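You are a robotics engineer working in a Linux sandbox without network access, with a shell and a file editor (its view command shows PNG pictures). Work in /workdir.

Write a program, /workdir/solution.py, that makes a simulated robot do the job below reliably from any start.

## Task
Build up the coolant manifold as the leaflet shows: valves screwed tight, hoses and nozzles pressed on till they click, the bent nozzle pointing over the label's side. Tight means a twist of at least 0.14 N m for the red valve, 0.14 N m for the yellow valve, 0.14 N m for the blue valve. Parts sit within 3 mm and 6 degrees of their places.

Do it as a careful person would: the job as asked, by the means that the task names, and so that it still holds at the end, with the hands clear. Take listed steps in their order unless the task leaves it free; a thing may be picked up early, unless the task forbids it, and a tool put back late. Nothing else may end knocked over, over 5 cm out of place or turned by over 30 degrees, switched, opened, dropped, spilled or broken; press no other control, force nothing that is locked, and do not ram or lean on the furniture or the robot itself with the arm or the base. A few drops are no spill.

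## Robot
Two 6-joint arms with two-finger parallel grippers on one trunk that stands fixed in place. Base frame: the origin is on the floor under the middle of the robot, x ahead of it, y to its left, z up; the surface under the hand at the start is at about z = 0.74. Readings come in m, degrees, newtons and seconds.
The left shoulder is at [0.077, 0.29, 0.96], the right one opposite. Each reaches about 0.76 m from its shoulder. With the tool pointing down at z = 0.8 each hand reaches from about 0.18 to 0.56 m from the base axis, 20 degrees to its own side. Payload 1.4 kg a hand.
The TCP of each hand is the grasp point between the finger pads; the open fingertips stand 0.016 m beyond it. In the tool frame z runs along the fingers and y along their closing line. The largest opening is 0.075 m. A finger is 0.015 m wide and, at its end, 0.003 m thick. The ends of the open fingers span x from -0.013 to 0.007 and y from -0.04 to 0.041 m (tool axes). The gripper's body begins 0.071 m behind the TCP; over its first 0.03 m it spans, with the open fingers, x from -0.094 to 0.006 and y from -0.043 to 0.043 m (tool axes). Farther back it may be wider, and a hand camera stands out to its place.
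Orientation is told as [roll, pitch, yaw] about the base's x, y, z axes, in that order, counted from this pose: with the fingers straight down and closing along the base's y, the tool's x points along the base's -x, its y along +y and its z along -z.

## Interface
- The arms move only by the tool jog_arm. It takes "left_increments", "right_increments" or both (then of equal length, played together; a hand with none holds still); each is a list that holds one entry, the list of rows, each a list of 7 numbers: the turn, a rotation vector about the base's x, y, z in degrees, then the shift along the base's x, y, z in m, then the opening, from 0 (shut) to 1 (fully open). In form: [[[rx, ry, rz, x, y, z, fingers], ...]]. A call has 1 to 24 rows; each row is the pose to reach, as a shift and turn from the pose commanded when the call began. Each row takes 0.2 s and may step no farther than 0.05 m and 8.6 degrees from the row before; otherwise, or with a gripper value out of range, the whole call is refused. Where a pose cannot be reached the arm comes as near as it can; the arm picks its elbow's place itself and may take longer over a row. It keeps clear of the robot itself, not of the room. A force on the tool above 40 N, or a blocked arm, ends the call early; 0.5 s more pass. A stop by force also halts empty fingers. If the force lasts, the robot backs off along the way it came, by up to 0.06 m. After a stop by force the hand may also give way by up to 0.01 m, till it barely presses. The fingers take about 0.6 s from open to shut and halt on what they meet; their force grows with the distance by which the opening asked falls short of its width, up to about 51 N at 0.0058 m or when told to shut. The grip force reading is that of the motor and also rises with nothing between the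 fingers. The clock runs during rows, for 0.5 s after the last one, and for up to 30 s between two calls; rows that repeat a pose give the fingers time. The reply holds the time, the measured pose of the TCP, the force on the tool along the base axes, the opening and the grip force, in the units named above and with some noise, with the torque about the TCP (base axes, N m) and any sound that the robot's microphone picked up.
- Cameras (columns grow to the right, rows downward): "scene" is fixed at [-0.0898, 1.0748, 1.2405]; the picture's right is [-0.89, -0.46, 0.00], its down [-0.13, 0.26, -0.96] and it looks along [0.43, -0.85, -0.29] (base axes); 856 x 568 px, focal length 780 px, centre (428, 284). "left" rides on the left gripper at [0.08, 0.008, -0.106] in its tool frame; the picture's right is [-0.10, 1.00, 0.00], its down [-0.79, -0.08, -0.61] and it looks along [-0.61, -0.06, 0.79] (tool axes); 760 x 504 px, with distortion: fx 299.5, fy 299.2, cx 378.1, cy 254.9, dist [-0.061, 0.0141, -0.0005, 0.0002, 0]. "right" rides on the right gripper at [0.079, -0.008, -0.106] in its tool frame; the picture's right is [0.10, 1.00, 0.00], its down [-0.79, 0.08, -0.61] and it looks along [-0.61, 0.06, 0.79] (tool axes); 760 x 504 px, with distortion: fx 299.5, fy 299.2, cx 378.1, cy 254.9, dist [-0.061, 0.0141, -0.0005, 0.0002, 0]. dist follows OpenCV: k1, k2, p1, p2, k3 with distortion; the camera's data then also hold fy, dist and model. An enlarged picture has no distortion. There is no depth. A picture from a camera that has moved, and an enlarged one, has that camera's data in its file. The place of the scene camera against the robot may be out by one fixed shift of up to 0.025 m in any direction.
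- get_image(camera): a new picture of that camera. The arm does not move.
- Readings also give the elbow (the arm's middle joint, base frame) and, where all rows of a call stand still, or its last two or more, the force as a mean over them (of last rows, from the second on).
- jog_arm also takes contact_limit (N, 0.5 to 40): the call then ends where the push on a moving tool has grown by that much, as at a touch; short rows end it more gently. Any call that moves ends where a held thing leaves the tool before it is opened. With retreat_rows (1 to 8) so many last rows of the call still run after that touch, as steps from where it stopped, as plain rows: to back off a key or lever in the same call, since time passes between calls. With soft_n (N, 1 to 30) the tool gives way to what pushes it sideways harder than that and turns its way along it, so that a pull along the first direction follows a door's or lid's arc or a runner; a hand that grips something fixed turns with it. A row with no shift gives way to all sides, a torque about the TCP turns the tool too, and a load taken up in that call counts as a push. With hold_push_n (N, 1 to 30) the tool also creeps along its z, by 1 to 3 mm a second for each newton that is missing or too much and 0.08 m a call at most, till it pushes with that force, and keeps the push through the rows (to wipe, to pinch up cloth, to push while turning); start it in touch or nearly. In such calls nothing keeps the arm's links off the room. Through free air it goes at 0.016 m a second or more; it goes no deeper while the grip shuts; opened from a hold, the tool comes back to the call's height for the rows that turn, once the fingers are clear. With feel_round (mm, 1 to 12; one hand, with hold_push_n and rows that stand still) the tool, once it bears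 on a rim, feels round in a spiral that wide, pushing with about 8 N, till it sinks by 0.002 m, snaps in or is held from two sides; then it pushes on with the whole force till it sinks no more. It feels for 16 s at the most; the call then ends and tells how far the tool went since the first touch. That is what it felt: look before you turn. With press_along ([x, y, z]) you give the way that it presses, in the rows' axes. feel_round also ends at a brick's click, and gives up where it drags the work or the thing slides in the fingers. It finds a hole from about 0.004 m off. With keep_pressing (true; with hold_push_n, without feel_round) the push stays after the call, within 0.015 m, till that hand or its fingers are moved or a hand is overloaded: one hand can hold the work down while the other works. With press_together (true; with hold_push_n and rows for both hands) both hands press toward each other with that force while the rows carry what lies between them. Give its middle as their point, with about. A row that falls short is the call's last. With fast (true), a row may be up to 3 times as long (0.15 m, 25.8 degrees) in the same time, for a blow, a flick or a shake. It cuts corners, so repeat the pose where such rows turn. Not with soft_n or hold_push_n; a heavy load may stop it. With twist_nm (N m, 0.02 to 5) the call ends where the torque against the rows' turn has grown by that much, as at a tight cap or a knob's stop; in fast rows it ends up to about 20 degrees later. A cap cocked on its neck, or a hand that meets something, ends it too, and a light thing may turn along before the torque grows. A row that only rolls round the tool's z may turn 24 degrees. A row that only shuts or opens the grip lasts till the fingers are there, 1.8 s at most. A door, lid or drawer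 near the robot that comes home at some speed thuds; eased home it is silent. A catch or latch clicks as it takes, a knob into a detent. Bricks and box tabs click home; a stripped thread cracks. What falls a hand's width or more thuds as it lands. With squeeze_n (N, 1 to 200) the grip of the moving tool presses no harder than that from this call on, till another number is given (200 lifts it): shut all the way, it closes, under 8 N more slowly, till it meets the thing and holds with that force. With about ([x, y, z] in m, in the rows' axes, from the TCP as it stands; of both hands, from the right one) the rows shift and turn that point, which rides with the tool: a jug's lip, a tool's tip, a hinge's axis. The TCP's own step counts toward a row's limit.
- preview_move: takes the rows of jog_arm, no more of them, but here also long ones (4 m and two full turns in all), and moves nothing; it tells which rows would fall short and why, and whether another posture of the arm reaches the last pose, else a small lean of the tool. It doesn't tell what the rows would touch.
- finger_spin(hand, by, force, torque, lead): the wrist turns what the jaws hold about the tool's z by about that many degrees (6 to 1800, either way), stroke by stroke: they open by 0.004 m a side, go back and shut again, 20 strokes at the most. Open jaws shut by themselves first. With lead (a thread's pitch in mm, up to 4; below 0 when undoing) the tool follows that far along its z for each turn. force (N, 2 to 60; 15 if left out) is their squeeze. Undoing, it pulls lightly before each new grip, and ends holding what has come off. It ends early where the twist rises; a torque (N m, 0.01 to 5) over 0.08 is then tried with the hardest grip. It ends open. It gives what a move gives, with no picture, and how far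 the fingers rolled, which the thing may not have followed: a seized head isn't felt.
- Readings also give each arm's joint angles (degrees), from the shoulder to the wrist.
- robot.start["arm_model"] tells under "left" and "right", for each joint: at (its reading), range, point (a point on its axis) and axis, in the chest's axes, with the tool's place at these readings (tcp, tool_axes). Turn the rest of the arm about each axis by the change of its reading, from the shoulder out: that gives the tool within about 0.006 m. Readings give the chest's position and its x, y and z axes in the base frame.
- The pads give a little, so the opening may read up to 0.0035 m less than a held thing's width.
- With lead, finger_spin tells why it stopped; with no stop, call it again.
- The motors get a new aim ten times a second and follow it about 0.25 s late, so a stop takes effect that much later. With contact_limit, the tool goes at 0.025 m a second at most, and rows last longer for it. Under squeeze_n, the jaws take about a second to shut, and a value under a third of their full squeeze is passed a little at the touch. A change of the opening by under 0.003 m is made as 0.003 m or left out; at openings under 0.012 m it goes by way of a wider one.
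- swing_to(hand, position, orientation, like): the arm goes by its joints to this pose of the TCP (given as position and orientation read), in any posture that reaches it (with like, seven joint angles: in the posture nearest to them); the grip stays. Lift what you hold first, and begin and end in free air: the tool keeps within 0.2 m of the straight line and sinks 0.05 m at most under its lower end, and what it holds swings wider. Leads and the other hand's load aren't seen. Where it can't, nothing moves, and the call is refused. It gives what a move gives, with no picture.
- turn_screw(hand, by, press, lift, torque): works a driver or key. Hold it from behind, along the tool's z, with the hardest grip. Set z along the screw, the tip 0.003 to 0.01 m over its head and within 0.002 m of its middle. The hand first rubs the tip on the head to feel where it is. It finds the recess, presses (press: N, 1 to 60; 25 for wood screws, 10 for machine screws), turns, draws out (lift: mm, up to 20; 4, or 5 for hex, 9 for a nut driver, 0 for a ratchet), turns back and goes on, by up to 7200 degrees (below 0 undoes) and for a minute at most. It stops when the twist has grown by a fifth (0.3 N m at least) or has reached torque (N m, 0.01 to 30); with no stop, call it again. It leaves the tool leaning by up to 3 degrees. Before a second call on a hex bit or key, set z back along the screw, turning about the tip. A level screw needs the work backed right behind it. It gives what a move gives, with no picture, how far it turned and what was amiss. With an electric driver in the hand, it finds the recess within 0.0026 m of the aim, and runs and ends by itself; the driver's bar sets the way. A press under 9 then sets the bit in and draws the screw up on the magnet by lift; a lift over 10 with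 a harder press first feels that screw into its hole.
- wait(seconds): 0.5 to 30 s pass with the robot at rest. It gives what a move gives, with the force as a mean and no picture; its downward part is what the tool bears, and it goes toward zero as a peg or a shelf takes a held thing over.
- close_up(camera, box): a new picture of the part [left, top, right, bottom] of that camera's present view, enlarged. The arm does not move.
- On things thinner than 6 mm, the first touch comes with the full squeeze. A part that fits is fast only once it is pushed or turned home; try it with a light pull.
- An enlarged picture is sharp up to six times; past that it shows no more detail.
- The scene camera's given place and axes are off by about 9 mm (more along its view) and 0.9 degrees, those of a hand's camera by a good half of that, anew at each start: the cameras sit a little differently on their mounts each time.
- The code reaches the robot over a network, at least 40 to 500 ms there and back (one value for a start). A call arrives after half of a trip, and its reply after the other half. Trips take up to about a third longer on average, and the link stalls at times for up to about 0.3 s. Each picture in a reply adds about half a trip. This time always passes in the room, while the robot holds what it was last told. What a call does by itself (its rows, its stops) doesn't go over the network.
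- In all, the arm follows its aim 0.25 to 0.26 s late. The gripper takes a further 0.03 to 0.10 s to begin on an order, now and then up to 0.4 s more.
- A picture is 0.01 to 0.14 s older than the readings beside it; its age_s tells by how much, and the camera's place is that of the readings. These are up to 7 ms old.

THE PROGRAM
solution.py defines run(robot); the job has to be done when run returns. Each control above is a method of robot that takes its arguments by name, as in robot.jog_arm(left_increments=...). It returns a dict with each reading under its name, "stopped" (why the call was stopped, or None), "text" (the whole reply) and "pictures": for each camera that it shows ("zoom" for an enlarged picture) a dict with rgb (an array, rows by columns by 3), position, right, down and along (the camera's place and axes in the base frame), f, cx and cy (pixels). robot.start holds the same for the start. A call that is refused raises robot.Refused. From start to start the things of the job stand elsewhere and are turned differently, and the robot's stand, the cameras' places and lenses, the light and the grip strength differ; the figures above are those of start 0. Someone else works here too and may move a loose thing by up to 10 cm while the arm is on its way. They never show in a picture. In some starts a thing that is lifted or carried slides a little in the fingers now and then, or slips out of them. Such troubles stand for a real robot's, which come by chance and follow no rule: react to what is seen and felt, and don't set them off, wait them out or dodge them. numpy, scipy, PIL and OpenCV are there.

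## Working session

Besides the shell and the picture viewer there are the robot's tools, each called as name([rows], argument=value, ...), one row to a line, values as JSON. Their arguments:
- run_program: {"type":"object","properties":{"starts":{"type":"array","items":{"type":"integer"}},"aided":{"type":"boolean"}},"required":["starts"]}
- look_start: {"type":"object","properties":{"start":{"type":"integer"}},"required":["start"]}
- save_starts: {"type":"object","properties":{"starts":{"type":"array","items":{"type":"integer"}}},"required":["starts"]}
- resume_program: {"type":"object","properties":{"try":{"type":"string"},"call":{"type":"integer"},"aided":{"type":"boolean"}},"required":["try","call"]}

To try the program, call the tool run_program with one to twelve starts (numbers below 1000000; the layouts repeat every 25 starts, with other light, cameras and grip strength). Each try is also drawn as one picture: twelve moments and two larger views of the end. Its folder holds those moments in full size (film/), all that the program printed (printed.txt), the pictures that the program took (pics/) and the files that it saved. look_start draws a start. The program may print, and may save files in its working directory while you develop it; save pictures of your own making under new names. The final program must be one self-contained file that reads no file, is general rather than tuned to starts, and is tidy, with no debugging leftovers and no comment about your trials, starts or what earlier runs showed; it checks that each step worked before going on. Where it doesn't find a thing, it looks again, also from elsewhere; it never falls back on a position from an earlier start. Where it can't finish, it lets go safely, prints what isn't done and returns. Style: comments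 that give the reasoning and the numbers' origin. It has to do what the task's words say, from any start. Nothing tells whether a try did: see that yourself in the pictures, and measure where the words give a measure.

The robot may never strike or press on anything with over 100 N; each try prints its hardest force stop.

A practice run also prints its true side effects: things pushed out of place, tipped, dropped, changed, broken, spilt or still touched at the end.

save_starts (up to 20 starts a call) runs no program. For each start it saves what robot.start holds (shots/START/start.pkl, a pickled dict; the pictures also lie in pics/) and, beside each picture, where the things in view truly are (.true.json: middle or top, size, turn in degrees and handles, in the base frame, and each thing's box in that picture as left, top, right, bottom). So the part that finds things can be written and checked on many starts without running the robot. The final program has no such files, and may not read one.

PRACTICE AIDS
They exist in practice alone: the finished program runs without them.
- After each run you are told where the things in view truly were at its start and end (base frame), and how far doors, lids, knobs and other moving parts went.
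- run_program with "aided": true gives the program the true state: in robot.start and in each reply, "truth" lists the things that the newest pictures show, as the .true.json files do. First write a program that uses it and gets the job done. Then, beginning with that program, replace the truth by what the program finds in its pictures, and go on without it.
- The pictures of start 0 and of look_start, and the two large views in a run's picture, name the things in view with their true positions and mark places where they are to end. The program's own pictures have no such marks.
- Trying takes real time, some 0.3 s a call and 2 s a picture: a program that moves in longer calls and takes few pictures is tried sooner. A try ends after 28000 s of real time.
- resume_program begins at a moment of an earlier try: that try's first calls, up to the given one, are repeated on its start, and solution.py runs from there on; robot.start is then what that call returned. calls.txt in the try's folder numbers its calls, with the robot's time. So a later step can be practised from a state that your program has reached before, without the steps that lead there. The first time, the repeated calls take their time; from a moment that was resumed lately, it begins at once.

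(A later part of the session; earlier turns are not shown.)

```bash
cd /workdir/dev; ls; wc -l kin.py vis.py shapes.py core.py calib.py parts.py world.py plan.py job.py hands.py dbg.py y1.py; cat b.sh mk.py last.sh y1.py dbg.py
```

```text
arm0.py
b.sh
both.sh
calib.py
colstat.py
core.py
dbg.py
e1.py
e10.py
e11.py
e2.py
e3.py
e4.py
e5.py
e6.py
e7.py
e8.py
e9.py
err.pkl
errfit.py
errfit2.py
errfit3.py
exp_base.py
hands.py
job.py
kin.py
last.sh
lay.py
manfit.py
mk.py
mock.py
mont.py
off.py
old
parts.py
plan.py
rect.py
shapefit.py
shapes.py
stock.py
top.py
topmap.py
vis.py
world.py
x1.py
x10.py
x11.py
x12.py
x13.py
x14.py
x2.py
x3.py
x4.py
x5.py
x6.py
x7.py
x8.py
x9.py
y1.py
    85 kin.py
   224 vis.py
    47 shapes.py
   280 core.py
   121 calib.py
   225 parts.py
   167 world.py
   277 plan.py
   218 job.py
   322 hands.py
    55 dbg.py
     5 y1.py
  2026 total
#!/bin/bash
python3 /workdir/dev/mk.py kin vis shapes core calib parts world plan job hands dbg "$@" && python3 -m py_compile /workdir/solution.py && echo built
import sys
out=''
for f in sys.argv[1:]:
    s=open('/workdir/dev/'+f+'.py').read()
    if '#BEGIN' in s: s=s[s.index('#BEGIN')+6:]
    if '#STOP' in s: s=s[:s.index('#STOP')]
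    out+=s+'\n'
open('/workdir/solution.py','w').write(out)
#!/bin/bash
cd /workdir; d=$(ls -d runs/* | tail -1); echo $d; cut -c1-${1:-240} $d/out.txt;  awk '!/^(time|left_|right_|chest|###|$| time|left joints|right joints)/ && !/times; it has an f/' $d/replies.txt | cut -c1-300 | sort | uniq -c | sort -rn | head
def go(robot):
    J=Job(robot); J.survey(); checkpoint(J,'%03d'%STATE['n'])
    try: J.build()
    finally:
        for a in J.arms: J.park(a)
#BEGIN
import os, sys, io, traceback
np.set_printoptions(precision=2, suppress=True, linewidth=200)
OUT = open('out.txt', 'w'); STATE = dict(n=0, t=0.0, pics=0)
def note(*a):
    print('[%d %.0fs]' % (STATE['n'], STATE['t']), *a, file=OUT); OUT.flush()
def show(tag, view, items, hidden=None):
    img = view.rgb.astype('u1').copy()
    if hidden is not None:
        img[cv2.morphologyEx(hidden, cv2.MORPH_GRADIENT, np.ones((2, 2), 'u1')) > 0] = (255, 255, 255)
    for body, X in items: overlay(view, body, X, hidden, img)
    cv2.putText(img, '%d %s' % (STATE['n'], tag), (8, 24), 0, 0.8, (255, 255, 0), 2)
    cv2.imwrite('v%03d_%s.jpg' % (STATE['n'], tag), img[..., ::-1])
    pickle.dump(dict(hand=view.arm.hand, gap=view.gap, way=view.way, read=view.read, jpg=cv2.imencode('.jpg', view.rgb.astype('u1'), [cv2.IMWRITE_JPEG_QUALITY, 97])[1], f=view.f, centre=view.centre, dist=view.dist,
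                     items=[X for _, X in items], errors=view.arm.errors), open('d%03d_%s.pkl' % (STATE['n'], tag), 'wb'))
class Rec:
    def __init__(s, robot): s.robot, s.start, s.Refused = robot, robot.start, robot.Refused; s.log = open('replies.txt', 'w')
    def __getattr__(s, name):
        f = getattr(s.robot, name)
        def g(**k):
            r = f(**k)
            if name != 'preview_move': STATE['n'] += 1
            STATE['t'] = r.get('time', STATE['t'])
            print('###', STATE['n'], name, {a: b for a, b in k.items() if 'increments' not in a}, '\n', r.get('text'), file=s.log); s.log.flush()
            return r
        return g
class P(pickle.Pickler):
    def persistent_id(s, o):
        if isinstance(o, Kind): return ('kind', KINDS.index(o))
        if isinstance(o, np.ndarray) and o.ndim == 3 and o.shape == (320, 560, 4) and os.path.exists('votes.npy') and STATE.get('votes') == float(o.sum()): return ('votes', os.path.abspath('votes.npy'))
        if isinstance(o, Rec): return ('robot', 0)
        if isinstance(o, np.ndarray) and o.ndim == 3 and o.size > 300000 and o.shape[2] != 4: return ('none', 0)
def checkpoint(job, name, **extra):
    import gzip
    if not os.path.exists('votes.npy'): np.save('votes.npy', job.world.clutter.votes); STATE['votes'] = float(job.world.clutter.votes.sum())
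    d, job.world.clutter.distances = job.world.clutter.distances, None
    with gzip.open('ck_%s.pkl' % name, 'wb', 1) as f:
        P(f).dump(dict(state=dict(STATE), job=job.__dict__, **extra))
    job.world.clutter.distances = d
def restore(cls, robot, path):
    class U(pickle.Unpickler):
        def persistent_load(s, i): return KINDS[i[1]] if i[0] == 'kind' else robot if i[0] == 'robot' else np.load(os.path.dirname(path) + '/votes.npy') if i[0] == 'votes' else None
        def find_class(s, m, n): return globals()[n] if n in globals() and not m.startswith(('numpy', 'builtins')) else super().find_class(m, n)
    import gzip
    d = U(gzip.open(path, 'rb')).load(); STATE.update(d.pop('state'))
    job = cls.__new__(cls); job.__dict__.update(d.pop('job'))
    job.world.clutter.distances = None; job.world.clutter.grid = Clutter().grid
    return job, d
import types
_m = types.ModuleType('devsol'); sys.modules['devsol'] = _m
for _n, _c in list(globals().items()):
    if isinstance(_c, type) and _c.__module__ == __name__: _c.__module__ = 'devsol'; setattr(_m, _n, _c)
def run(robot):
    try: go(Rec(robot))
    except Exception: note(traceback.format_exc())
```

```bash
cd /workdir/dev; cat core.py
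```

```text
from shapes import *
import itertools
#BEGIN
BAND = np.array([0.37, 0.42, 0.45, 1.15, 1.15, 0.9])
DRAG = np.array([0, 0.15, 0.125, 0, 0, 0])
BIAS = np.array([0, -0.025, -0.035, 0, -0.15, 0])
STIFFNESS = np.radians([80, 80, 80, 10, 10, 10])
SUBSETS = np.array(list(itertools.product((0, 1), repeat=6)), float)
PARK = np.array([35.0, 0.0, 100.0, 70.0, 0.0, 0.0])
APEX = np.array([0.0047, 0.0025, 0.016])


def rows_between(T0, poses):
    return np.concatenate([rotvec(poses[:, :3, :3] @ T0[:3, :3].T), poses[:, :3, 3] - T0[:3, 3]], 1)


def subdivide(hand, qs, step, turn):
    out = [qs[0]]
    for a, b in zip(qs[:-1], qs[1:]):
        n = 1
        while True:
            Q = a + np.linspace(0, 1, n + 1)[:, None] * (b - a)
            P = fk(hand, Q)[0]
            over = max(np.linalg.norm(np.diff(P[:, :3, 3], axis=0), axis=1).max() / step,
                       np.linalg.norm(rotvec(P[1:, :3, :3] @ np.swapaxes(P[:-1, :3, :3], 1, 2)), axis=1).max() / turn)
            if over < 1:
                break
            n = max(n + 1, int(n * over))
        out += list(Q[1:])
    return np.array(out)


def between(T0, T1, step=0.01, turn=3.0):
    """Poses along the straight way from T0 to T1, without T0."""
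    spin, shift = rotvec(T1[:3, :3] @ T0[:3, :3].T), T1[:3, 3] - T0[:3, 3]
    n = int(np.ceil(max(1, np.linalg.norm(shift) / step, np.linalg.norm(spin) / turn)))
    k = np.arange(1, n + 1)[:, None] / n
    return pose(rot(spin * k) @ T0[:3, :3], T0[:3, 3] + shift * k)


def camera_pose(data):
    u, _, v = np.linalg.svd(np.array([data['right'], data['down'], data['along']]).T)
    return pose(u @ v, data['position'])


class View(Picture):
    """A picture of a hand's camera, with the arm's state when it was taken."""

    def __init__(self, arm, data):
        super().__init__(data, arm.cast)
        self.arm, self.gap, self.way = arm, arm.gap, arm.way
        self.read = ik(arm.hand, camera_pose(data) @ inv(arm.read_mount))[0]

    @property
    def tool(self):
        return true_tool(self.arm.hand, true_joints(self.read, self.way, self.arm.errors), self.arm.errors)

    @property
    def camera(self):
        return self.tool @ self.arm.mount

    @property
    def hidden(self):
        return silhouette(self, gripper(self.gap, 2.0 if self.arm.tips is not None else 5.0), inv(self.arm.mount))

    def onto(self, uv, z):
        """Where the rays through these pixels meet the level z."""
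        C = self.camera
        d = self.ray(uv) @ C[:3, :3].T
        return C[:3, 3] + d * ((z - C[2, 3]) / np.minimum(d[..., 2], -0.02))[..., None]


ERROR_SPREAD = np.array([1.2, 1.2, 1.2, 4, 2, 3] + [0.6] * 3 + [4, 4, 6] + [18, 4, 8])
MASSES = (0.6, 1.0, 0.4, 0.9)
SAG = np.array([0, 0.06, 0.04, 0.2, 0.16, 0])
SLACK = np.array([0, 0, 0, 0.09, 0.13, 0])
PLAY = 0.09


def jacobian(q):
    """Axes and places of the six joints, and the places of the four links' weights."""
    T, elbow, wrist = fk('left', q)
    a = np.radians(q)
    out = np.stack([np.cos(a[..., 0]), np.sin(a[..., 0]), 0 * a[..., 0]], -1)
    across, pitch = np.cross(UP, out), a[..., 1:4].sum(-1, keepdims=True)
    shoulder = np.array([0.06, 0.3, 0.96]) + 0.02 * out
    hand, centre = (T[..., :3, 3] + T[..., :3, :3] @ p for p in (WRIST_IN_TOOL, [-0.035, 0, -0.1]))
    axes = np.stack([UP + 0 * out, across, across, across, np.cos(pitch) * out - np.sin(pitch) * UP, T[..., :3, 2]], -2)
    places = np.stack([shoulder - 0.02 * out, shoulder, elbow, wrist, hand, hand], -2) - T[..., None, :3, 3]
    weights = np.stack([(shoulder + elbow) / 2, (elbow + wrist) / 2, (wrist + hand) / 2, centre], -2) - T[..., None, :3, 3]
    return axes, places, weights


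def gravity(q):
    """The torque (N m) of the links' weight about each joint."""
    axes, places, weights = jacobian(q)
    arms = np.cross(weights[..., None, :, :] - places[..., None, :], -UP)
    carried = np.arange(4) >= np.array([0, 0, 1, 2, 3, 3])[:, None]
    return 9.81 * (np.einsum('...jkc,...jc->...jk', arms, axes) * carried * MASSES).sum(-1)


def yielding(q, lever):
    """For a newton pressed down at this offset from the TCP: the joints' give in degrees, and that point's in mm."""
    axes, places, _ = jacobian(q)
    torque = -np.cross(axes, lever[..., None, :] - places) @ UP
    return torque / STIFFNESS, 1000 * np.radians(torque ** 2 / STIFFNESS).sum(-1)


def true_joints(read, way, errors):
    load = gravity(read)
    return read + errors[:6] + SAG * (load - [0, 4, 3, 0.5, 0, 0]) + SLACK * np.tanh(load / 0.1) - PLAY * way


def true_tool(hand, q, errors):
    return shifted(fk(hand, q)[0], errors[12:] / 1000)


def true_mount(read_mount, errors):
    return read_mount @ pose(rot(errors[6:9]), errors[9:12] / 1000)


class Arm:
    def __init__(self, robot, hand, latest):
        self.robot, self.hand, self.latest = robot, hand, latest
        first = robot.start['pictures'][hand]
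        self.read_mount = inv(read_pose(robot.start, hand)) @ camera_pose(first)
        self.cast = colour_cast(first['rgb'])
        self.lens = Picture(first, self.cast)
        self.errors, self.tips = np.zeros(15), None
        self.opening, self.command, self.heard = 1.0, self.read, ''
        self.load = self.hold = None
        self.band, self.bias = BAND.copy(), np.zeros(6)

    def call(self, name, **arguments):
        reply = getattr(self.robot, name)(**arguments)
        self.latest.update(reply)
        return reply

    @property
    def read(self):
        return ik(self.hand, read_pose(self.latest, self.hand))[0]

    @property
    def q(self):
        return true_joints(self.read, self.way, self.errors)

    def friction(self, q):
        """The middle and the half width of the band within which the command moves without moving the joint."""
        load = gravity(q)
        return self.bias + BIAS * load, self.band + DRAG * np.abs(load)

    @property
    def way(self):
        read = self.read
        middle, band = self.friction(read)
        return np.clip((self.command - read - middle) / band, -1, 1)

    @property
    def tool(self):
        return self.fk(self.q)

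    def fk(self, q):
        return true_tool(self.hand, q, self.errors)

    def ik(self, T):
        q, margin = ik(self.hand, shifted(T, -self.errors[12:] / 1000))
        read = q - self.errors[:6]
        return q, np.minimum(margin, np.minimum(read - LIMITS[:, 0], LIMITS[:, 1] - read).min(-1))

    @property
    def mount(self):
        return true_mount(self.read_mount, self.errors)

    @property
    def gap(self):
        return self.latest[self.hand + '_finger_gap']

    @property
    def force(self):
        return np.array(self.latest[self.hand + '_force'])

    def anchor(self, q):
        """Swing to a pose given outright. Rows count from the last command, so from now on that is known exactly."""
        T = fk(self.hand, q)[0]
        angles = Rotation.from_matrix(T[:3, :3] @ DOWN).as_euler('xyz', degrees=True)
        reply = self.call('swing_to', hand=self.hand, position=T[:3, 3].tolist(), orientation=angles.tolist())
        self.command = self.read if reply['stopped'] else np.array(q, float)

    def play(self, commands, step=0.045, turn=8.2, first=0, hold=0, **options):
        """Send a path of joint commands as rows; first and hold are rows that stand still before and after it."""
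        commands = np.clip(commands, LIMITS[:, 0] + 0.5, LIMITS[:, 1] - 0.5)
        path = subdivide(self.hand, [self.command] + list(commands), step, turn)
        path = np.concatenate([path[:1]] * first + [path] + [path[-1:]] * hold)
        poses, self.heard = fk(self.hand, path)[0], ''
        for k in range(0, len(poses) - 1, 24):
            rows = [[*map(float, row), float(self.opening)] for row in rows_between(poses[k], poses[k + 1:k + 25])]
            reply = self.call('jog_arm', **{self.hand + '_increments': [rows]}, **options)
            self.command = self.read if reply['stopped'] else path[k + len(rows)]
            self.heard += str(reply.get('heard') or '')
            if reply['stopped']:
                break
        return reply

    def follow(self, qs, **options):
        """Take the true joints through these angles; each command leads by the friction that it has to overcome."""
        start, read, way = self.q, self.read, self.way
        at, lag, commands = start, self.command - read, []
        for q in qs:
            moves = np.abs(q - at) > 0.03
            wanted = np.where(moves, np.sign(q - at), way)
            middle, band = self.friction(q)
            anew = moves & ((wanted * way < 0.6) | (np.abs(q - start) > 3) | (np.abs(lag - middle) > 2 * band))
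            lag, at, way = np.where(anew, middle + wanted * band, lag), np.where(moves, q, at), wanted
            commands.append(at - (true_joints(at - self.errors[:6], way, self.errors) - at + self.errors[:6]) + lag)
        reply = self.play(commands, **options)
        miss = self.command - self.read - middle - way * band
        if not reply['stopped'] and options.get('hold') and np.abs(miss).max() < 1.2:
            miss *= moves & (np.abs(at - start) > 1)
            self.bias, self.band = self.bias + 0.15 * miss, np.clip(self.band + 0.15 * way * miss, 0.4 * BAND, 1.8 * BAND)
        return reply

    def line(self, T, step=0.02, turn=5.0, **options):
        return self.follow(self.ik(between(self.tool, T, step, turn))[0], **options)

    def nearest(self, T, point=np.zeros(3), give=0.05):
        """Joint angles that bring this point of the tool to where T has it. A joint that has to turn back lands
        0.22 degrees off, one that goes on 0.07, so joints stay still where a small turn of the tool does as well
        (a turn counts as the way it makes at a lever of give)."""
        q, tool = self.q, self.tool
        axes, places, _ = jacobian(q)
        J = np.radians(np.c_[np.cross(axes, tool[:3, :3] @ point - places), give * axes]).T
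        exact = self.ik(T)[0] - q
        moves = (np.linalg.pinv(J * SUBSETS[:, None]) @ (J @ exact)) * SUBSETS
        scatter = np.where(np.sign(moves) * self.way > 0.6, 0.07, 0.22) * SUBSETS
        cost = (((moves - exact) @ J.T) ** 2).sum(1) + scatter ** 2 @ (J ** 2).sum(0)
        return q + moves[cost.argmin()]

    def miss(self, T, point=np.zeros(3)):
        return apply(self.tool, point) - apply(T, point)

    def settle(self, T, point=np.zeros(3), tolerance=0.0008, tries=4, **options):
        """Go the short way to T, and on till the readings agree."""
        for _ in range(tries):
            q = self.nearest(T, point)
            turned = np.linalg.norm(departure(T, self.tool)[:3])
            if np.linalg.norm(self.miss(T, point)) < tolerance and turned < 0.03 or np.abs(q - self.q).max() < 0.03:
                break
            steps = 1 + int(np.linalg.norm(self.miss(T, point)) / 0.012)
            if self.follow(np.linspace(self.q, q, steps + 1)[1:], hold=2, **options)['stopped']:
                return False
        return True

    def bearing(self, T, point):
        """A function that gives the command under which this point of the tool, held at T, presses down with a force."""
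        q = self.ik(T)[0]
        per_newton = yielding(q, T[:3, :3] @ point)[0]
        middle, band = self.friction(q)
        rest = q - (self.q - self.read) + middle
        return lambda force: rest + np.sign(per_newton * force) * band * np.minimum(1, np.abs(per_newton) / 0.1) + per_newton * force

    def twist(self, point):
        """The torque that the tool meets about the vertical through this point."""
        return (np.array(self.latest[self.hand + '_torque']) + np.cross(self.tool[:3, 3] - point, self.force))[2]

    def grip(self, gap, rows=1, **options):
        self.opening = min(1.0, gap / 0.075)
        return self.play([self.command] * rows, **options)

    def look(self, points=None, border=0.01):
        """The whole picture, or an enlargement of the part of it that holds these points."""
        if points is None:
            return View(self, self.robot.get_image(camera=self.hand)['pictures'][self.hand])
        P = apply(inv(self.tool @ self.mount), points)
        depth = np.maximum(P[:, 2:], 0.02)
        uv, room = P[:, :2] / depth * self.lens.f + self.lens.centre, border / depth * self.lens.f
        low, high = (uv - room).min(0), (uv + room).max(0)
        half = self.lens.size / 2 * np.clip(((high - low) / self.lens.size).max(), 1 / 6, 1)
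        middle = np.clip((low + high) / 2, half, self.lens.size - half)
        box = [int(v) for v in np.r_[middle - half, middle + half]]
        return View(self, self.robot.close_up(camera=self.hand, box=box)['pictures']['zoom'])
```

```bash
cd /workdir/dev; cat job.py
```

```text
from plan import *
#BEGIN
RING_POINTS = np.vstack([points for points, _ in RINGS])


class Trouble(Exception):
    """A step did not work; the job goes on from what is then seen and felt."""


class Eyes:
    """Moving the arms about the bench, and measuring with their cameras."""

    def __init__(self, robot):
        self.latest = dict(robot.start)
        self.arms = [Arm(robot, hand, self.latest) for hand in SIDE]
        self.calibration = Calibration(self.arms)
        self.world = World(self.calibration)
        self.last_seen = {}

    def route(self, arm, q):
        balls = [padded(hand_balls(gap)) for gap in {arm.gap, arm.gap if arm.load else arm.opening * 0.075}]
        return self.world.route(arm, q, np.vstack(balls + ([balls_of(arm.load, arm.hold)] if arm.load else [])))

    def park(self, arm):
        home = PARK * [SIDE[arm.hand], 1, 1, 1, 1, 1]
        if np.abs(arm.q - home).max() > 12:
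            arm.follow(self.route(arm, home) if self.calibration.place is not None else [home])

    def travel(self, arm, q, hold=2):
        """Go to these joint angles round all that is known to be in the way, with the other arm parked."""
        self.park(self.arms[arm is self.arms[0]])
        for _ in range(3):
            stopped = arm.follow(self.route(arm, q), hold=hold)['stopped']
            self.check_load(arm)
            if not stopped:
                return
            note('travel stopped', stopped)
        raise Trouble('the arm was stopped on its way: %s' % stopped)

    def check_load(self, arm):
        if arm.load and arm.gap < 0.003:
            kind, arm.load = arm.load, None
            self.last_seen[kind] = (self.last_seen[kind] + arm.tool[:3, 3]) / 2
            raise Trouble('the %s is not in the fingers' % kind.name)

    def calibrate(self, arm):
        """Five enlarged pictures of the rings, from postures as unlike each other as can be."""
        rng, n = np.random.default_rng(0), 4000
        R = (turned(UP, rng.uniform(-80, 80, n)) @ turned([1.0, 0, 0], rng.uniform(-35, 35, n))
             @ turned([0, -1.0, 0], rng.uniform(-10, 60, n)) @ DOWN)
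        camera = self.world.manifold[:3, 3] + 0.035 * UP - (R @ unit([-0.25, 0, 1])) * rng.uniform(0.24, 0.34, (n, 1))
        T = pose(R, camera - R @ arm.mount[:3, 3])
        q, margin = arm.ik(T)
        q = q[(margin > 12) & (q[:, 2] > 45) & (T[:, 2, 3] > 0.93) & (camera[:, 2] > 0.92) & (T[:, 0, 3] > 0.27)]
        used = [sighting[0] for sighting in self.calibration.sightings[arm]] + [arm.q]
        for _ in range(5):
            used.append(q[np.linalg.norm(q[:, None] - np.array(used), axis=2).min(1).argmax()])
        for q in sorted(used[-5:], key=lambda q: q[5]):
            arm.follow([q], hold=3)
            view = arm.look(apply(self.world.manifold, RING_POINTS), 0.03 if len(self.calibration.sightings[arm]) < 3 else 0.015)
            rings = find_rings(view)
            if rings:
                self.calibration.add(view, *rings)

    def survey(self):
        """Each arm looks over its half of the bench and measures its own errors; then the parts and all else are mapped."""
        views = []
        for arm in self.arms[::-1]:
            arm.anchor(PARK * [SIDE[arm.hand], 1, 1, 1, 1, 1])
        for arm in self.arms:
            self.park(self.arms[arm is self.arms[0]])
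            own = []
            for T in viewpoints(arm):
                arm.follow([ik(arm.hand, T)[0]], hold=3)
                own.append(arm.look())
                rings = find_rings(own[-1])
                if rings:
                    self.calibration.add(own[-1], *rings)
            arm.tips = find_tips(own)
            if self.calibration.place is None:
                raise Trouble('the manifold was not found')
            self.calibrate(arm)
            views += own
        self.take_stock(views)

    def fixed_mask(self, view, pixels=2):
        return grown(silhouette(view, self.world.fixed_body(), inv(view.camera) @ self.world.manifold), pixels)

    def note_place(self, kind, T):
        self.world.loose[kind], self.last_seen[kind] = T, apply(T, kind.middle)

    def take_stock(self, views):
        for kind, seen in find_parts([(view, view.hidden | self.fixed_mask(view)) for view in views], KINDS).items():
            self.note_place(kind, seen.pose)
        for view in views:
            known = self.fixed_mask(view, 0)
            for kind, T in self.world.loose.items():
                known |= silhouette(view, kind.body, inv(view.camera) @ T)
            self.world.clutter.add(view, grown(known, 3) | grown(view.hidden, 3))

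    def search(self, kind):
        """Look for a part that is not where it was, first near that place and then all over the bench."""
        spot, views = self.last_seen.setdefault(kind, self.world.manifold[:3, 3]), []
        alike = [other for other in KINDS if other.colour == kind.colour and other not in self.world.built]
        for arm in sorted(self.arms, key=lambda arm: -SIDE[arm.hand] * spot[1]):
            arm.opening = 1.0
            poses = [shifted(T, 0.03 * UP) for T in viewpoints(arm)]
            for T in sorted(poses, key=lambda T: -unit(apply(inv(T @ arm.mount), spot)) @ unit([0, -0.25, 1])):
                self.travel(arm, arm.ik(T)[0], hold=3)
                view = arm.look()
                views.append((view, view.hidden | self.fixed_mask(view)))
                show('search', view, [], views[-1][1])
                seen = find_parts(views, alike).get(kind) if len(views) > 1 else None
                if seen and seen.good and all(np.linalg.norm(apply(T, other.middle) - seen.middle) > 0.018 or len(views) > 8
                                              for other, T in self.world.loose.items()):
                    note('found', kind.name, 1000 * seen.middle, 1000 * (seen.middle - spot), np.round([seen.cover, seen.edges, seen.support], 2))
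                    self.note_place(kind, seen.pose)
                    return self.world.clutter.forget(apply(seen.pose, kind.points))
        raise Trouble('the %s is nowhere to be seen' % kind.name)

    def sight(self, arm, kind):
        """Measure a loose part in an enlarged picture of where it should be."""
        T = self.world.loose[kind]
        view = arm.look(apply(T, kind.points), 0.018)
        hidden = view.hidden | self.fixed_mask(view)
        middle = apply(inv(view.camera) @ T, kind.middle)
        X = Patch(view, middle, hidden).slide(kind, T, 10)[1]
        seen = refine(kind, view, X, hidden, degrees=[4, 4, 10], metres=[0.005, 0.005, 0.0025], first=5)
        if min(seen.cover, seen.edges) < 0.7:
            note('doubt', np.round([seen.cover, seen.edges, seen.visible], 2))
            others = identify(view, view.project(middle), [kind], hidden) + [refine(kind, view, seen.X, hidden, degrees=12, first=5)]
            seen = max([seen] + others, key=lambda seen: seen.merit)
        show('sight', view, [(kind.body, seen.X)], hidden)
        note('sight', kind.name, seen.good, np.round([seen.cover, seen.edges, seen.visible], 2), np.round(1000 * (seen.middle - apply(T, kind.middle)), 1), 'tilt', round(np.degrees(np.arccos(seen.pose[2, 2]))), 'z', round(1000 * seen.middle[2], 1))
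        if not seen.good:
            del self.world.loose[kind]
            raise Trouble('the %s is not where it was' % kind.name)
        self.note_place(kind, seen.pose)

    def feel(self, arm, view, degrees=5, metres=0.003):
        """Measure how the part sits in the fingers, which hold its axis in the plane midway between them."""
        kind, H = arm.load, arm.hold
        axis = unit(H[:3, 2] * [1, 0, 1])
        H = pose(Rotation.align_vectors([axis], [H[:3, 2]])[0].as_matrix() @ H[:3, :3], H[:3, 3] * [1, 0, 1])
        across = H[1, :3]
        free = np.eye(3) - np.outer(across, across)
        prior = np.zeros((6, 6))
        prior[:3, :3] = np.radians(degrees) ** 2 * np.outer(across, across) + np.radians(1.0) ** 2 * free
        prior[2, 2] = np.radians(0.01 if kind.round else 6) ** 2
        prior[3:, 3:] = metres ** 2 * free + 0.0007 ** 2 * np.outer(across, across)
        hidden = silhouette(view, gripper(view.gap, 0.5), inv(arm.mount))
        best = None
        for swing, slide in ((0, 0), (-12, 0), (12, 0), (0, -0.006), (0, 0.006), (-25, 0), (25, 0)):
            X = inv(arm.mount) @ pose(rot([0, swing, 0])) @ H @ pose(p=slide * UP)
            tried = fit([(view, hidden)], kind.body, X, prior, reaches(view, X, 4, 3))
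            best = tried if best is None or tried[2] > best[2] + 0.05 else best
            if best[2] > 0.8:
                break
        X, covariance, share = best
        show('held', view, [(kind.body, X)], hidden)
        note('held', kind.name, round(share, 2), np.round(1000 * departure(H, arm.mount @ X), 1), 'gap', arm.gap)
        if share < 0.45:
            raise Trouble('the %s sits oddly in the fingers' % kind.name)
        arm.hold = arm.mount @ X

    def locate(self, view, M, kind, hidden):
        """The manifold's pose as this picture shows it round the part's seat, starting from M."""
        centre = seat_of(kind)
        X = inv(view.camera) @ M @ centre
        body = placed([piece for piece in self.world.fixed_body() if piece[1]], inv(centre))
        start = Patch(view, X[:3, 3], hidden).match(body, X, 6)[1]
        tries = [fit([(view, hidden)], body, first, spread(0.8, 0.003), reaches(view, X, 3), X) for first in (X, start)]
        X1, covariance, share = max(tries, key=lambda tried: tried[2])
        show('seat', view, [(body, X1)], hidden)
        note('  seat', round(share, 2), np.round(1000 * departure(X, X1), 1), np.round(1000 * np.sqrt(np.diag(covariance))[3:], 1))
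        return view.camera @ X1 @ inv(centre) if share > 0.4 else M

    def aim(self, arm, M):
        """One enlarged picture of the held part and of what it goes onto, so that the arm's errors cancel between them."""
        kind = arm.load
        target = apply(M @ seat_of(kind), lathe([(-25, 16), (10, 16)], 8))
        view = arm.look(np.vstack([target, apply(arm.tool @ arm.hold, kind.points)]), 0.008)
        self.feel(arm, view, 3, 0.002)
        return self.locate(view, M, kind, grown(view.hidden | silhouette(view, kind.body, inv(arm.mount) @ arm.hold), 3))

    def gauge(self, arm, kind, M):
        """Measure a part that stands on its seat, not yet fast; returns the manifold's pose as this arm sees it."""
        guess = self.world.placed[kind]
        view = arm.look(np.vstack([apply(M @ guess, kind.points), apply(M @ guess, lathe([(-20, 16)], 8))]), 0.008)
        X = inv(view.camera) @ M @ guess
        X = Patch(view, X[:3, 3], view.hidden).match(kind.body, X, 5)[1]
        prior = spread([2, 2, 0.01 if kind.round else 12], 0.003)
        X, _, share = max((fit([(view, view.hidden)], kind.body, X @ about_z(turn), prior, reaches(view, X, 3, 3))
                           for turn in ((0.0,) if kind.round else (0.0, -20.0, 20.0))), key=lambda tried: tried[2])
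        cover = Patch(view, X[:3, 3], view.hidden).judge(kind.body, X)[1]
        show('gauge', view, [(kind.body, X)], view.hidden)
        if share < 0.4 or cover < 0.3:
            note('gauge failed', share, cover)
            del self.world.placed[kind]
            raise Trouble('the %s no longer stands on its seat' % kind.name)
        M = self.locate(view, M, kind, grown(view.hidden | silhouette(view, kind.body, X), 3))
        T = self.world.placed[kind] = inv(M) @ view.camera @ X
        note('gauge', np.round([share, cover], 2), np.round(1000 * (T[:3, 3] - seat_of(kind)[:3, 3]), 1), 'tilt', round(np.degrees(np.arccos(min(1, T[2, 2]))), 1), 'turn', round(turn_of(T), 1))
        return M


def reaches(view, X, *first):
    """How far (pixels) to seek edges in each round of a fit: these millimetres first, then ever less."""
    return [max(3, round(mm * view.f[0] / X[2, 3] / 1000)) for mm in (*first, 2, 1.2, 0.7, 0.4, 0)]


def turn_of(T):
    return np.degrees(np.arctan2(T[1, 0], T[0, 0]))


def viewpoints(arm):
    side = SIDE[arm.hand]
    return [tool_pose(np.multiply(p, [1, side, 1]), heading * side, lean) for p, heading, lean in SURVEY]
```

```bash
cd /workdir/dev; cat hands.py
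```

```text
from job import *
#BEGIN
class Hands(Eyes):
    """The single steps of the work."""

    def pick(self, kind, plan):
        """Take a loose part by the grasp that plan gives, which is chosen anew after each close look at the part."""
        choice = plan(self.world, self.arms, kind)
        arm = choice.arm
        for looks in range(4):
            T = self.world.loose[kind]
            tool = T @ choice.G
            over = shifted(tool, max(0.045, apply(T, kind.points)[:, 2].max() + 0.02 - lowest_corner(tool, choice.gap)) * UP)
            off = departure(arm.tool, over)
            if looks and np.linalg.norm(off[3:]) < 0.02 and np.linalg.norm(off[:3]) < 0.25:
                break
            arm.opening = min(1.0, (choice.gap + 0.025) / 0.075)
            self.travel(arm, arm.ik(over)[0], hold=3)
            self.sight(arm, kind)
            choice = plan(self.world, [arm], kind, arm.tool)
            if not choice:
                raise Trouble('the %s lies otherwise than it seemed to' % kind.name)
        else:
            raise Trouble('no steady grasp was found on the %s' % kind.name)
        note('pick', kind.name, arm.hand, 'cost', round(choice.cost, 1), 'gap', choice.gap, 'slant', round(np.degrees(np.arcsin(tool[2, 1]))), 'lean', round(np.degrees(np.arccos(-choice.G[2, 2]))), 'q', arm.ik(tool)[0].round())
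        arm.opening, way = choice.gap / 0.075, way_in(tool)
        start = max(0.022, (over[2, 3] - tool[2, 3]) - 0.025)
        for height, tolerance, tries in ((start, 0.002, 3), (0.008, 0.003, 1), (0.0, 0.0013, 2)):
            arm.settle(shifted(tool, height * way), tolerance=tolerance, tries=tries)
            note('  down', np.round(1000 * arm.miss(shifted(tool, height * way)), 1), self.latest['stopped'] or '', arm.force)
        arm.grip(0.0, rows=3, squeeze_n=200)
        note('  shut', arm.gap, choice.width, np.round(1000 * arm.miss(tool), 1), arm.force)
        hold = inv(arm.tool) @ T
        hold[1, 3] -= apply(hold, choice.G[2, 3] * UP)[1]
        if arm.gap < 0.003:
            arm.grip(choice.gap)
            arm.line(over)
            raise Trouble('the fingers missed the %s' % kind.name)
        arm.load, arm.hold = kind, hold
        del self.world.loose[kind]
        arm.line(shifted(arm.tool, 0.06 * UP), step=0.012, hold=2)
        self.check_load(arm)
        return arm

    def lay_aside(self, arm):
        """Lay the held part on a free place before the manifold, turned so that it can be taken for fitting."""
        kind = arm.load
        T = plan_laying(self.world, self.arms, arm, kind, arm.hold)
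        if T is None:
            raise Trouble('there is no room to lay the %s down' % kind.name)
        tool = T @ inv(arm.hold)
        note('lay', kind.name, 1000 * apply(T, kind.middle), 'heading', round(np.degrees(np.arctan2(T[1, 2], T[0, 2]))), 'q', arm.ik(tool)[0].round())
        self.travel(arm, arm.ik(shifted(tool, 0.035 * UP))[0], hold=1)
        for height in (0.012, 0.0):
            arm.settle(shifted(tool, height * UP), tolerance=0.002, tries=1 if height else 2)
        note('  laid', np.round(1000 * arm.miss(tool), 1), arm.force)
        self.check_load(arm)
        self.note_place(kind, arm.tool @ arm.hold)
        arm.load = None
        arm.grip(arm.gap + 0.007, rows=2)
        arm.opening = min(1.0, (arm.gap + 0.010) / 0.075)
        arm.line(shifted(arm.tool, 0.045 * way_in(arm.tool)), step=0.012)

    def put(self, arm):
        """Set the held part into its port or onto its ball, and see that it has gone in. Returns the seat as seen."""
        kind = arm.load
        self.feel(arm, arm.look(apply(arm.tool @ arm.hold, kind.points), 0.008))
        cost, turn = fitting(self.world, arm, kind, inv(arm.hold)[None])
        note('put', kind.name, cost, turn)
        if not np.isfinite(cost[0]):
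            raise Trouble('the %s cannot be fitted as it is held' % kind.name)
        M, seat = self.world.manifold, seat_of(kind) @ about_z(turn[0])
        mouth, rest = (THREAD, 0.005) if kind.family == 'valve' else (SOCKET, 0.001)

        def goal(height):
            return shifted(M @ seat @ inv(arm.hold), height * UP)

        def go(height, **options):
            arm.settle(goal(height), arm.hold[:3, 3], **options)
            self.check_load(arm)
            note('  at %.0f' % (1000 * height), 1000 * error(), arm.force, self.latest['stopped'] or '', arm.heard)

        def error():
            return (arm.tool @ arm.hold - M @ seat)[:3, 3]

        self.travel(arm, arm.ik(goal(mouth + 0.028))[0], hold=1)
        go(mouth + 0.012, tolerance=0.003, tries=2)
        M = self.aim(arm, M)
        for _ in range(5):
            go(mouth + 0.004, tolerance=0.001, tries=3)
            M = self.aim(arm, M)
            for _ in range(3):
                go(mouth + 0.0015, tolerance=0.0009, tries=2)
                if np.linalg.norm(error()[:2]) < (0.0011 if kind.family == 'valve' else 0.0016):
                    break
            for height in np.linspace(mouth, rest - 0.002, 3 if kind.family == 'valve' else 4)[1:]:
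                go(height, tolerance=0.0005, tries=1)
            for force in (2, 5):
                if error()[2] > rest + 0.0015:
                    press = arm.bearing(goal(rest), arm.hold[:3, 3])
                    arm.play([press(force)] * 2 + [press(0.5)], hold=1)
                    note('  nudged', force, 1000 * error(), arm.force, arm.heard)
            M = self.aim(arm, M)
            note('  in?', 1000 * error())
            if error()[2] < rest + 0.002 and np.linalg.norm(error()[:2]) < 0.004:
                return M @ seat
            arm.line(shifted(arm.tool, (mouth + 0.007 - error()[2]) * UP), hold=1)
        arm.line(shifted(arm.tool, 0.03 * UP))
        raise Trouble('the %s does not go onto its seat' % kind.name)

    def let_stand(self, arm, seat):
        """Let go of a part that stands on its seat but is not fast yet."""
        kind, turn = arm.load, turn_of(inv(self.world.manifold) @ arm.tool @ arm.hold)
        self.world.placed[kind] = shifted(seat_of(kind) @ about_z(turn), (0.005 if kind.family == 'valve' else 0.001) * UP)
        self.last_seen[kind], arm.load = seat[:3, 3], None
        arm.grip(TOP_GAP, rows=2)

    def withdraw(self, arm):
        """Take open fingers off a standing part, upward and back along themselves."""
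        arm.line(shifted(arm.tool, 0.05 * unit(UP - arm.tool[:3, 2])), step=0.012)

    def straddle(self, arm, kind, G, M):
        """Bring the open fingers round a standing part, to the grasp G; the part is measured on the way."""
        def goal():
            return M @ shifted(seat_of(kind), (self.world.placed[kind] - seat_of(kind))[2, 3] * UP) @ G

        off = departure(arm.tool, goal())
        if np.linalg.norm(off[3:]) > 0.03 or np.linalg.norm(off[:3]) > 0.6:
            for other in self.arms:
                if np.linalg.norm((other.tool - goal())[:3, 3]) < 0.05:
                    self.withdraw(other)
            out = unit(UP - goal()[:3, 2]) * (kind.length - G[2, 3] + 0.025)
            arm.opening = 0.055 / 0.075
            self.travel(arm, arm.ik(shifted(goal(), out))[0], hold=3)
            M = self.gauge(arm, kind, M)
            arm.opening = TOP_GAP / 0.075
            arm.settle(shifted(goal(), 0.5 * out), tolerance=0.003, tries=2)
        arm.line(goal(), step=0.01, hold=2)
        return self.gauge(arm, kind, M)

    def nearest_arm(self, kind):
        place = apply(self.world.manifold, seat_of(kind)[:3, 3])
        return min(self.arms, key=lambda arm: np.linalg.norm(arm.tool[:3, 3] - place))

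    def screw(self, kind):
        """Turn a valve down stroke by stroke, till it is home and the fingers feel that it is tight."""
        plan = plan_screwing(self.world, self.arms, kind, self.nearest_arm(kind))
        if not plan:
            raise Trouble('there is no room to turn the %s' % kind.name)
        arm, lean, first, last = plan
        note('screw', kind.name, arm.hand, lean, first, last)
        seat, middle = seat_of(kind), (first + last) / 2
        heading = np.clip(turn_of(inv(self.world.manifold) @ arm.tool @ DOWN), last, first)
        M = self.straddle(arm, kind, grasp(heading, lean, VALVE_HOLD), self.world.manifold)

        def height():
            return (self.world.placed[kind] - seat)[2, 3]

        def sweep(to, below=0.0, **options):
            nonlocal heading
            headings = np.linspace(heading, to, 2 + int(abs(to - heading) / 7.8))[1:]
            tool = M @ seat @ grasp(headings, lean + 0 * headings, VALVE_HOLD + height() - below + 0 * headings)
            stopped = arm.follow(arm.ik(tool)[0], **options)['stopped']
            heading = turn_of(inv(M) @ arm.tool @ DOWN) if stopped else to
            if stopped: note('  sweep stopped', stopped)

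        def stroke(squeeze, feel=False):
            """One stroke, pressing 1.5 mm down so that the thread takes. With feel, the twist is read half way."""
            sweep(first, hold=1)
            arm.opening, twist = 0.0, None
            sweep(middle if feel else last, 0.0015, first=2, hold=feel, squeeze_n=squeeze)
            if feel:
                twist = arm.twist((M @ seat)[:3, 3])
                sweep(last, 0.0015)
            note('  stroke', squeeze, twist and round(twist, 2), round(arm.twist((M @ seat)[:3, 3]), 2), arm.gap, arm.force, arm.heard)
            self.world.placed[kind][2, 3] -= np.clip(height(), 0, PITCH * (first - last) / 360)
            arm.grip(VALVE_GAP)
            return twist

        free, squeeze = stroke(30, feel=True), 30
        for _ in range(8):
            before = height()
            for _ in range(min(5, int(np.ceil(before / PITCH * 360 / (first - last) - 0.2)))):
                stroke(30)
            sweep(middle, hold=2)
            M = self.gauge(arm, kind, M)
            self.world.placed[kind][2, 3] = seat[2, 3] + np.clip(height(), 0, 0.006)
            if height() < 0.0007:
                if stroke(squeeze, feel=True) - min(max(free, 0), 0.15) > 0.18:
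                    self.world.built[kind] = seat
                    del self.world.placed[kind]
                    return self.withdraw(arm)
                squeeze = min(squeeze + 7, 50)
        raise Trouble('the %s does not come tight' % kind.name)

    def press(self, arm, seat, forces):
        """Press the held part down in ever harder pulses till it clicks; then a light pull tells whether it is fast."""
        kind, point = arm.load, arm.hold[:3, 3]
        before = apply(arm.tool, point)
        press = arm.bearing(pose(arm.tool[:3, :3], arm.tool[:3, 3] + (seat[:3, 3] - before) * [1, 1, 0]), point)
        for force in forces:
            arm.play([press(force)] * 3 + [press(3)])
            note('  pressed', force, 1000 * (apply(arm.tool, point) - before), arm.force, self.latest['stopped'] or '', arm.heard, arm.gap)
            self.check_load(arm)
            if 'snap' in arm.heard or 'click' in arm.heard or before[2] - apply(arm.tool, point)[2] > 0.007:
                break
        else:
            if forces[-1] < 25:
                arm.play([press(0.5)], hold=1)
                return False
        arm.play([press(0), press(-3), press(-6)], hold=2, step=0.02)
        rise = apply(arm.tool, point)[2] - before[2]
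        note('  pulled', round(1000 * rise, 1), arm.force, self.latest['stopped'] or '', arm.gap)
        self.check_load(arm)
        if rise > 0.006:
            self.world.placed.pop(kind, None)
            arm.line(shifted(arm.tool, 0.02 * UP), hold=2)
            raise Trouble('the %s came off at a light pull' % kind.name)
        arm.play([press(0)], hold=1)
        turn = turn_of(inv(self.world.manifold) @ arm.tool @ arm.hold)
        self.world.placed.pop(kind, None)
        self.world.built[kind], arm.load = seat_of(kind) @ about_z(turn), None
        arm.grip(TOP_GAP, rows=2)
        self.withdraw(arm)
        return True

    def press_from_above(self, kind):
        """Take a part that stands loose on its ball from above, turn it to point as it should, and press it home."""
        M, height = self.world.manifold, top_hold(kind)
        for _ in range(6):
            plan = plan_pressing(self.world, self.arms, kind, turn_of(self.world.placed[kind]), self.nearest_arm(kind))
            if not plan:
                break
            arm, lean, start, end = plan
            note('above', kind.name, arm.hand, lean, start, end)
            M = self.straddle(arm, kind, grasp(start, lean, height, 0.007), M)
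            T = self.world.placed[kind]
            needed = 0.0 if kind.round else -off_turn(kind, turn_of(T))
            turn = np.clip(needed, end - start - 8, end - start + 8)
            upright = M @ pose(p=T[:3, 3])
            arm.settle(upright @ grasp(start, lean, height, 0.007), tolerance=0.0012, tries=3)
            arm.load, arm.hold = kind, inv(arm.tool) @ upright @ about_z(turn_of(T))
            arm.grip(0.0, rows=3, squeeze_n=200)
            note('  shut', arm.gap, 'turn', round(turn, 1), 1000 * arm.miss(upright @ grasp(start, lean, height, 0.007)))
            self.check_load(arm)
            if abs(turn) > 1.5:
                tool = upright @ about_z(np.linspace(0, turn, 2 + int(abs(turn) / 7))[1:]) @ inv(upright) @ arm.tool
                arm.follow(arm.ik(shifted(tool, -0.001 * UP))[0], hold=2)
            if kind.round or abs(needed) < 4:
                return self.press(arm, upright, (16, 20, 24, 28, 31))
            self.let_stand(arm, upright)
        raise Trouble('the %s could not be turned right' % kind.name)


class Job(Hands):
    """The order of the work, and what to do when a step fails."""

    def move_aside(self, kind):
        self.lay_aside(self.pick(kind, plan_any))

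    def make_room(self, kind, place):
        """Move the loose part that lies nearest to this place, other than this kind."""
        distances = {other: np.linalg.norm(apply(T, other.middle) - place) for other, T in self.world.loose.items() if other is not kind}
        for other in sorted(distances, key=distances.get):
            if distances[other] < 0.16 and plan_any(self.world, self.arms, other):
                return self.move_aside(other)
        raise Trouble('no hand can get at the %s' % kind.name)

    def pick_early(self):
        """Fetch, while that is still easy, one part that the parts fitted before it would put out of reach."""
        waiting = [kind for kind in KINDS if kind not in self.world.built]
        for n, kind in enumerate(waiting):
            if n and kind in self.world.loose:
                later = self.world.supposing(built={other: seat_of(other) for other in waiting[:n]})
                now, then = plan_any(self.world, self.arms, kind), plan_any(later, self.arms, kind)
                if now and (not then or then.cost > now.cost + 5):
                    note('early', kind.name, now.cost, then and then.cost)
                    self.move_aside(kind)
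                    return True
        return False

    def advance(self, kind, tries):
        """One step toward having this part fast, from wherever it is now."""
        world = self.world
        for arm in self.arms:
            if arm.load:
                return self.lay_aside(arm)
        if kind in world.placed:
            return self.screw(kind) if kind.family == 'valve' else self.press_from_above(kind)
        if kind not in world.loose:
            return self.search(kind)
        if not tries and kind in (VALVES[0], HOSES[0], NOZZLES[0]):
            for _ in range(4):
                if not self.pick_early():
                    break
        direct, other = plan_direct(world, self.arms, kind), plan_any(world, self.arms, kind)
        note('next', kind.name, direct and round(direct.cost, 1), other and round(other.cost, 1))
        if direct and direct.cost < 20 + 8 * tries:
            arm = self.pick(kind, plan_direct)
            seat = self.put(arm)
            if kind.family == 'valve' or not kind.round or not self.press(arm, seat, (14, 18)):
                self.let_stand(arm, seat)
        elif not other:
            self.make_room(kind, self.last_seen[kind])
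        elif not any(np.isfinite(lean_costs(world, arm, kind, HOLDS[kind.family][0] / 1000)[LEANS > kind.tilt - 40]).any() for arm in self.arms):
            self.make_room(kind, apply(world.manifold, seat_of(kind)[:3, 3]) - [0.08, 0, 0])
        else:
            self.move_aside(kind)

    def build(self):
        for kind in KINDS:
            for tries in range(20):
                if kind in self.world.built:
                    break
                try:
                    self.advance(kind, tries)
                except Trouble as trouble:
                    print('%s: %s' % (kind.name, trouble))
                    note('TROUBLE', trouble)
                checkpoint(self, '%03d' % STATE['n'])
            if kind not in self.world.built:
                raise Trouble('the %s could not be fitted' % kind.name)
```

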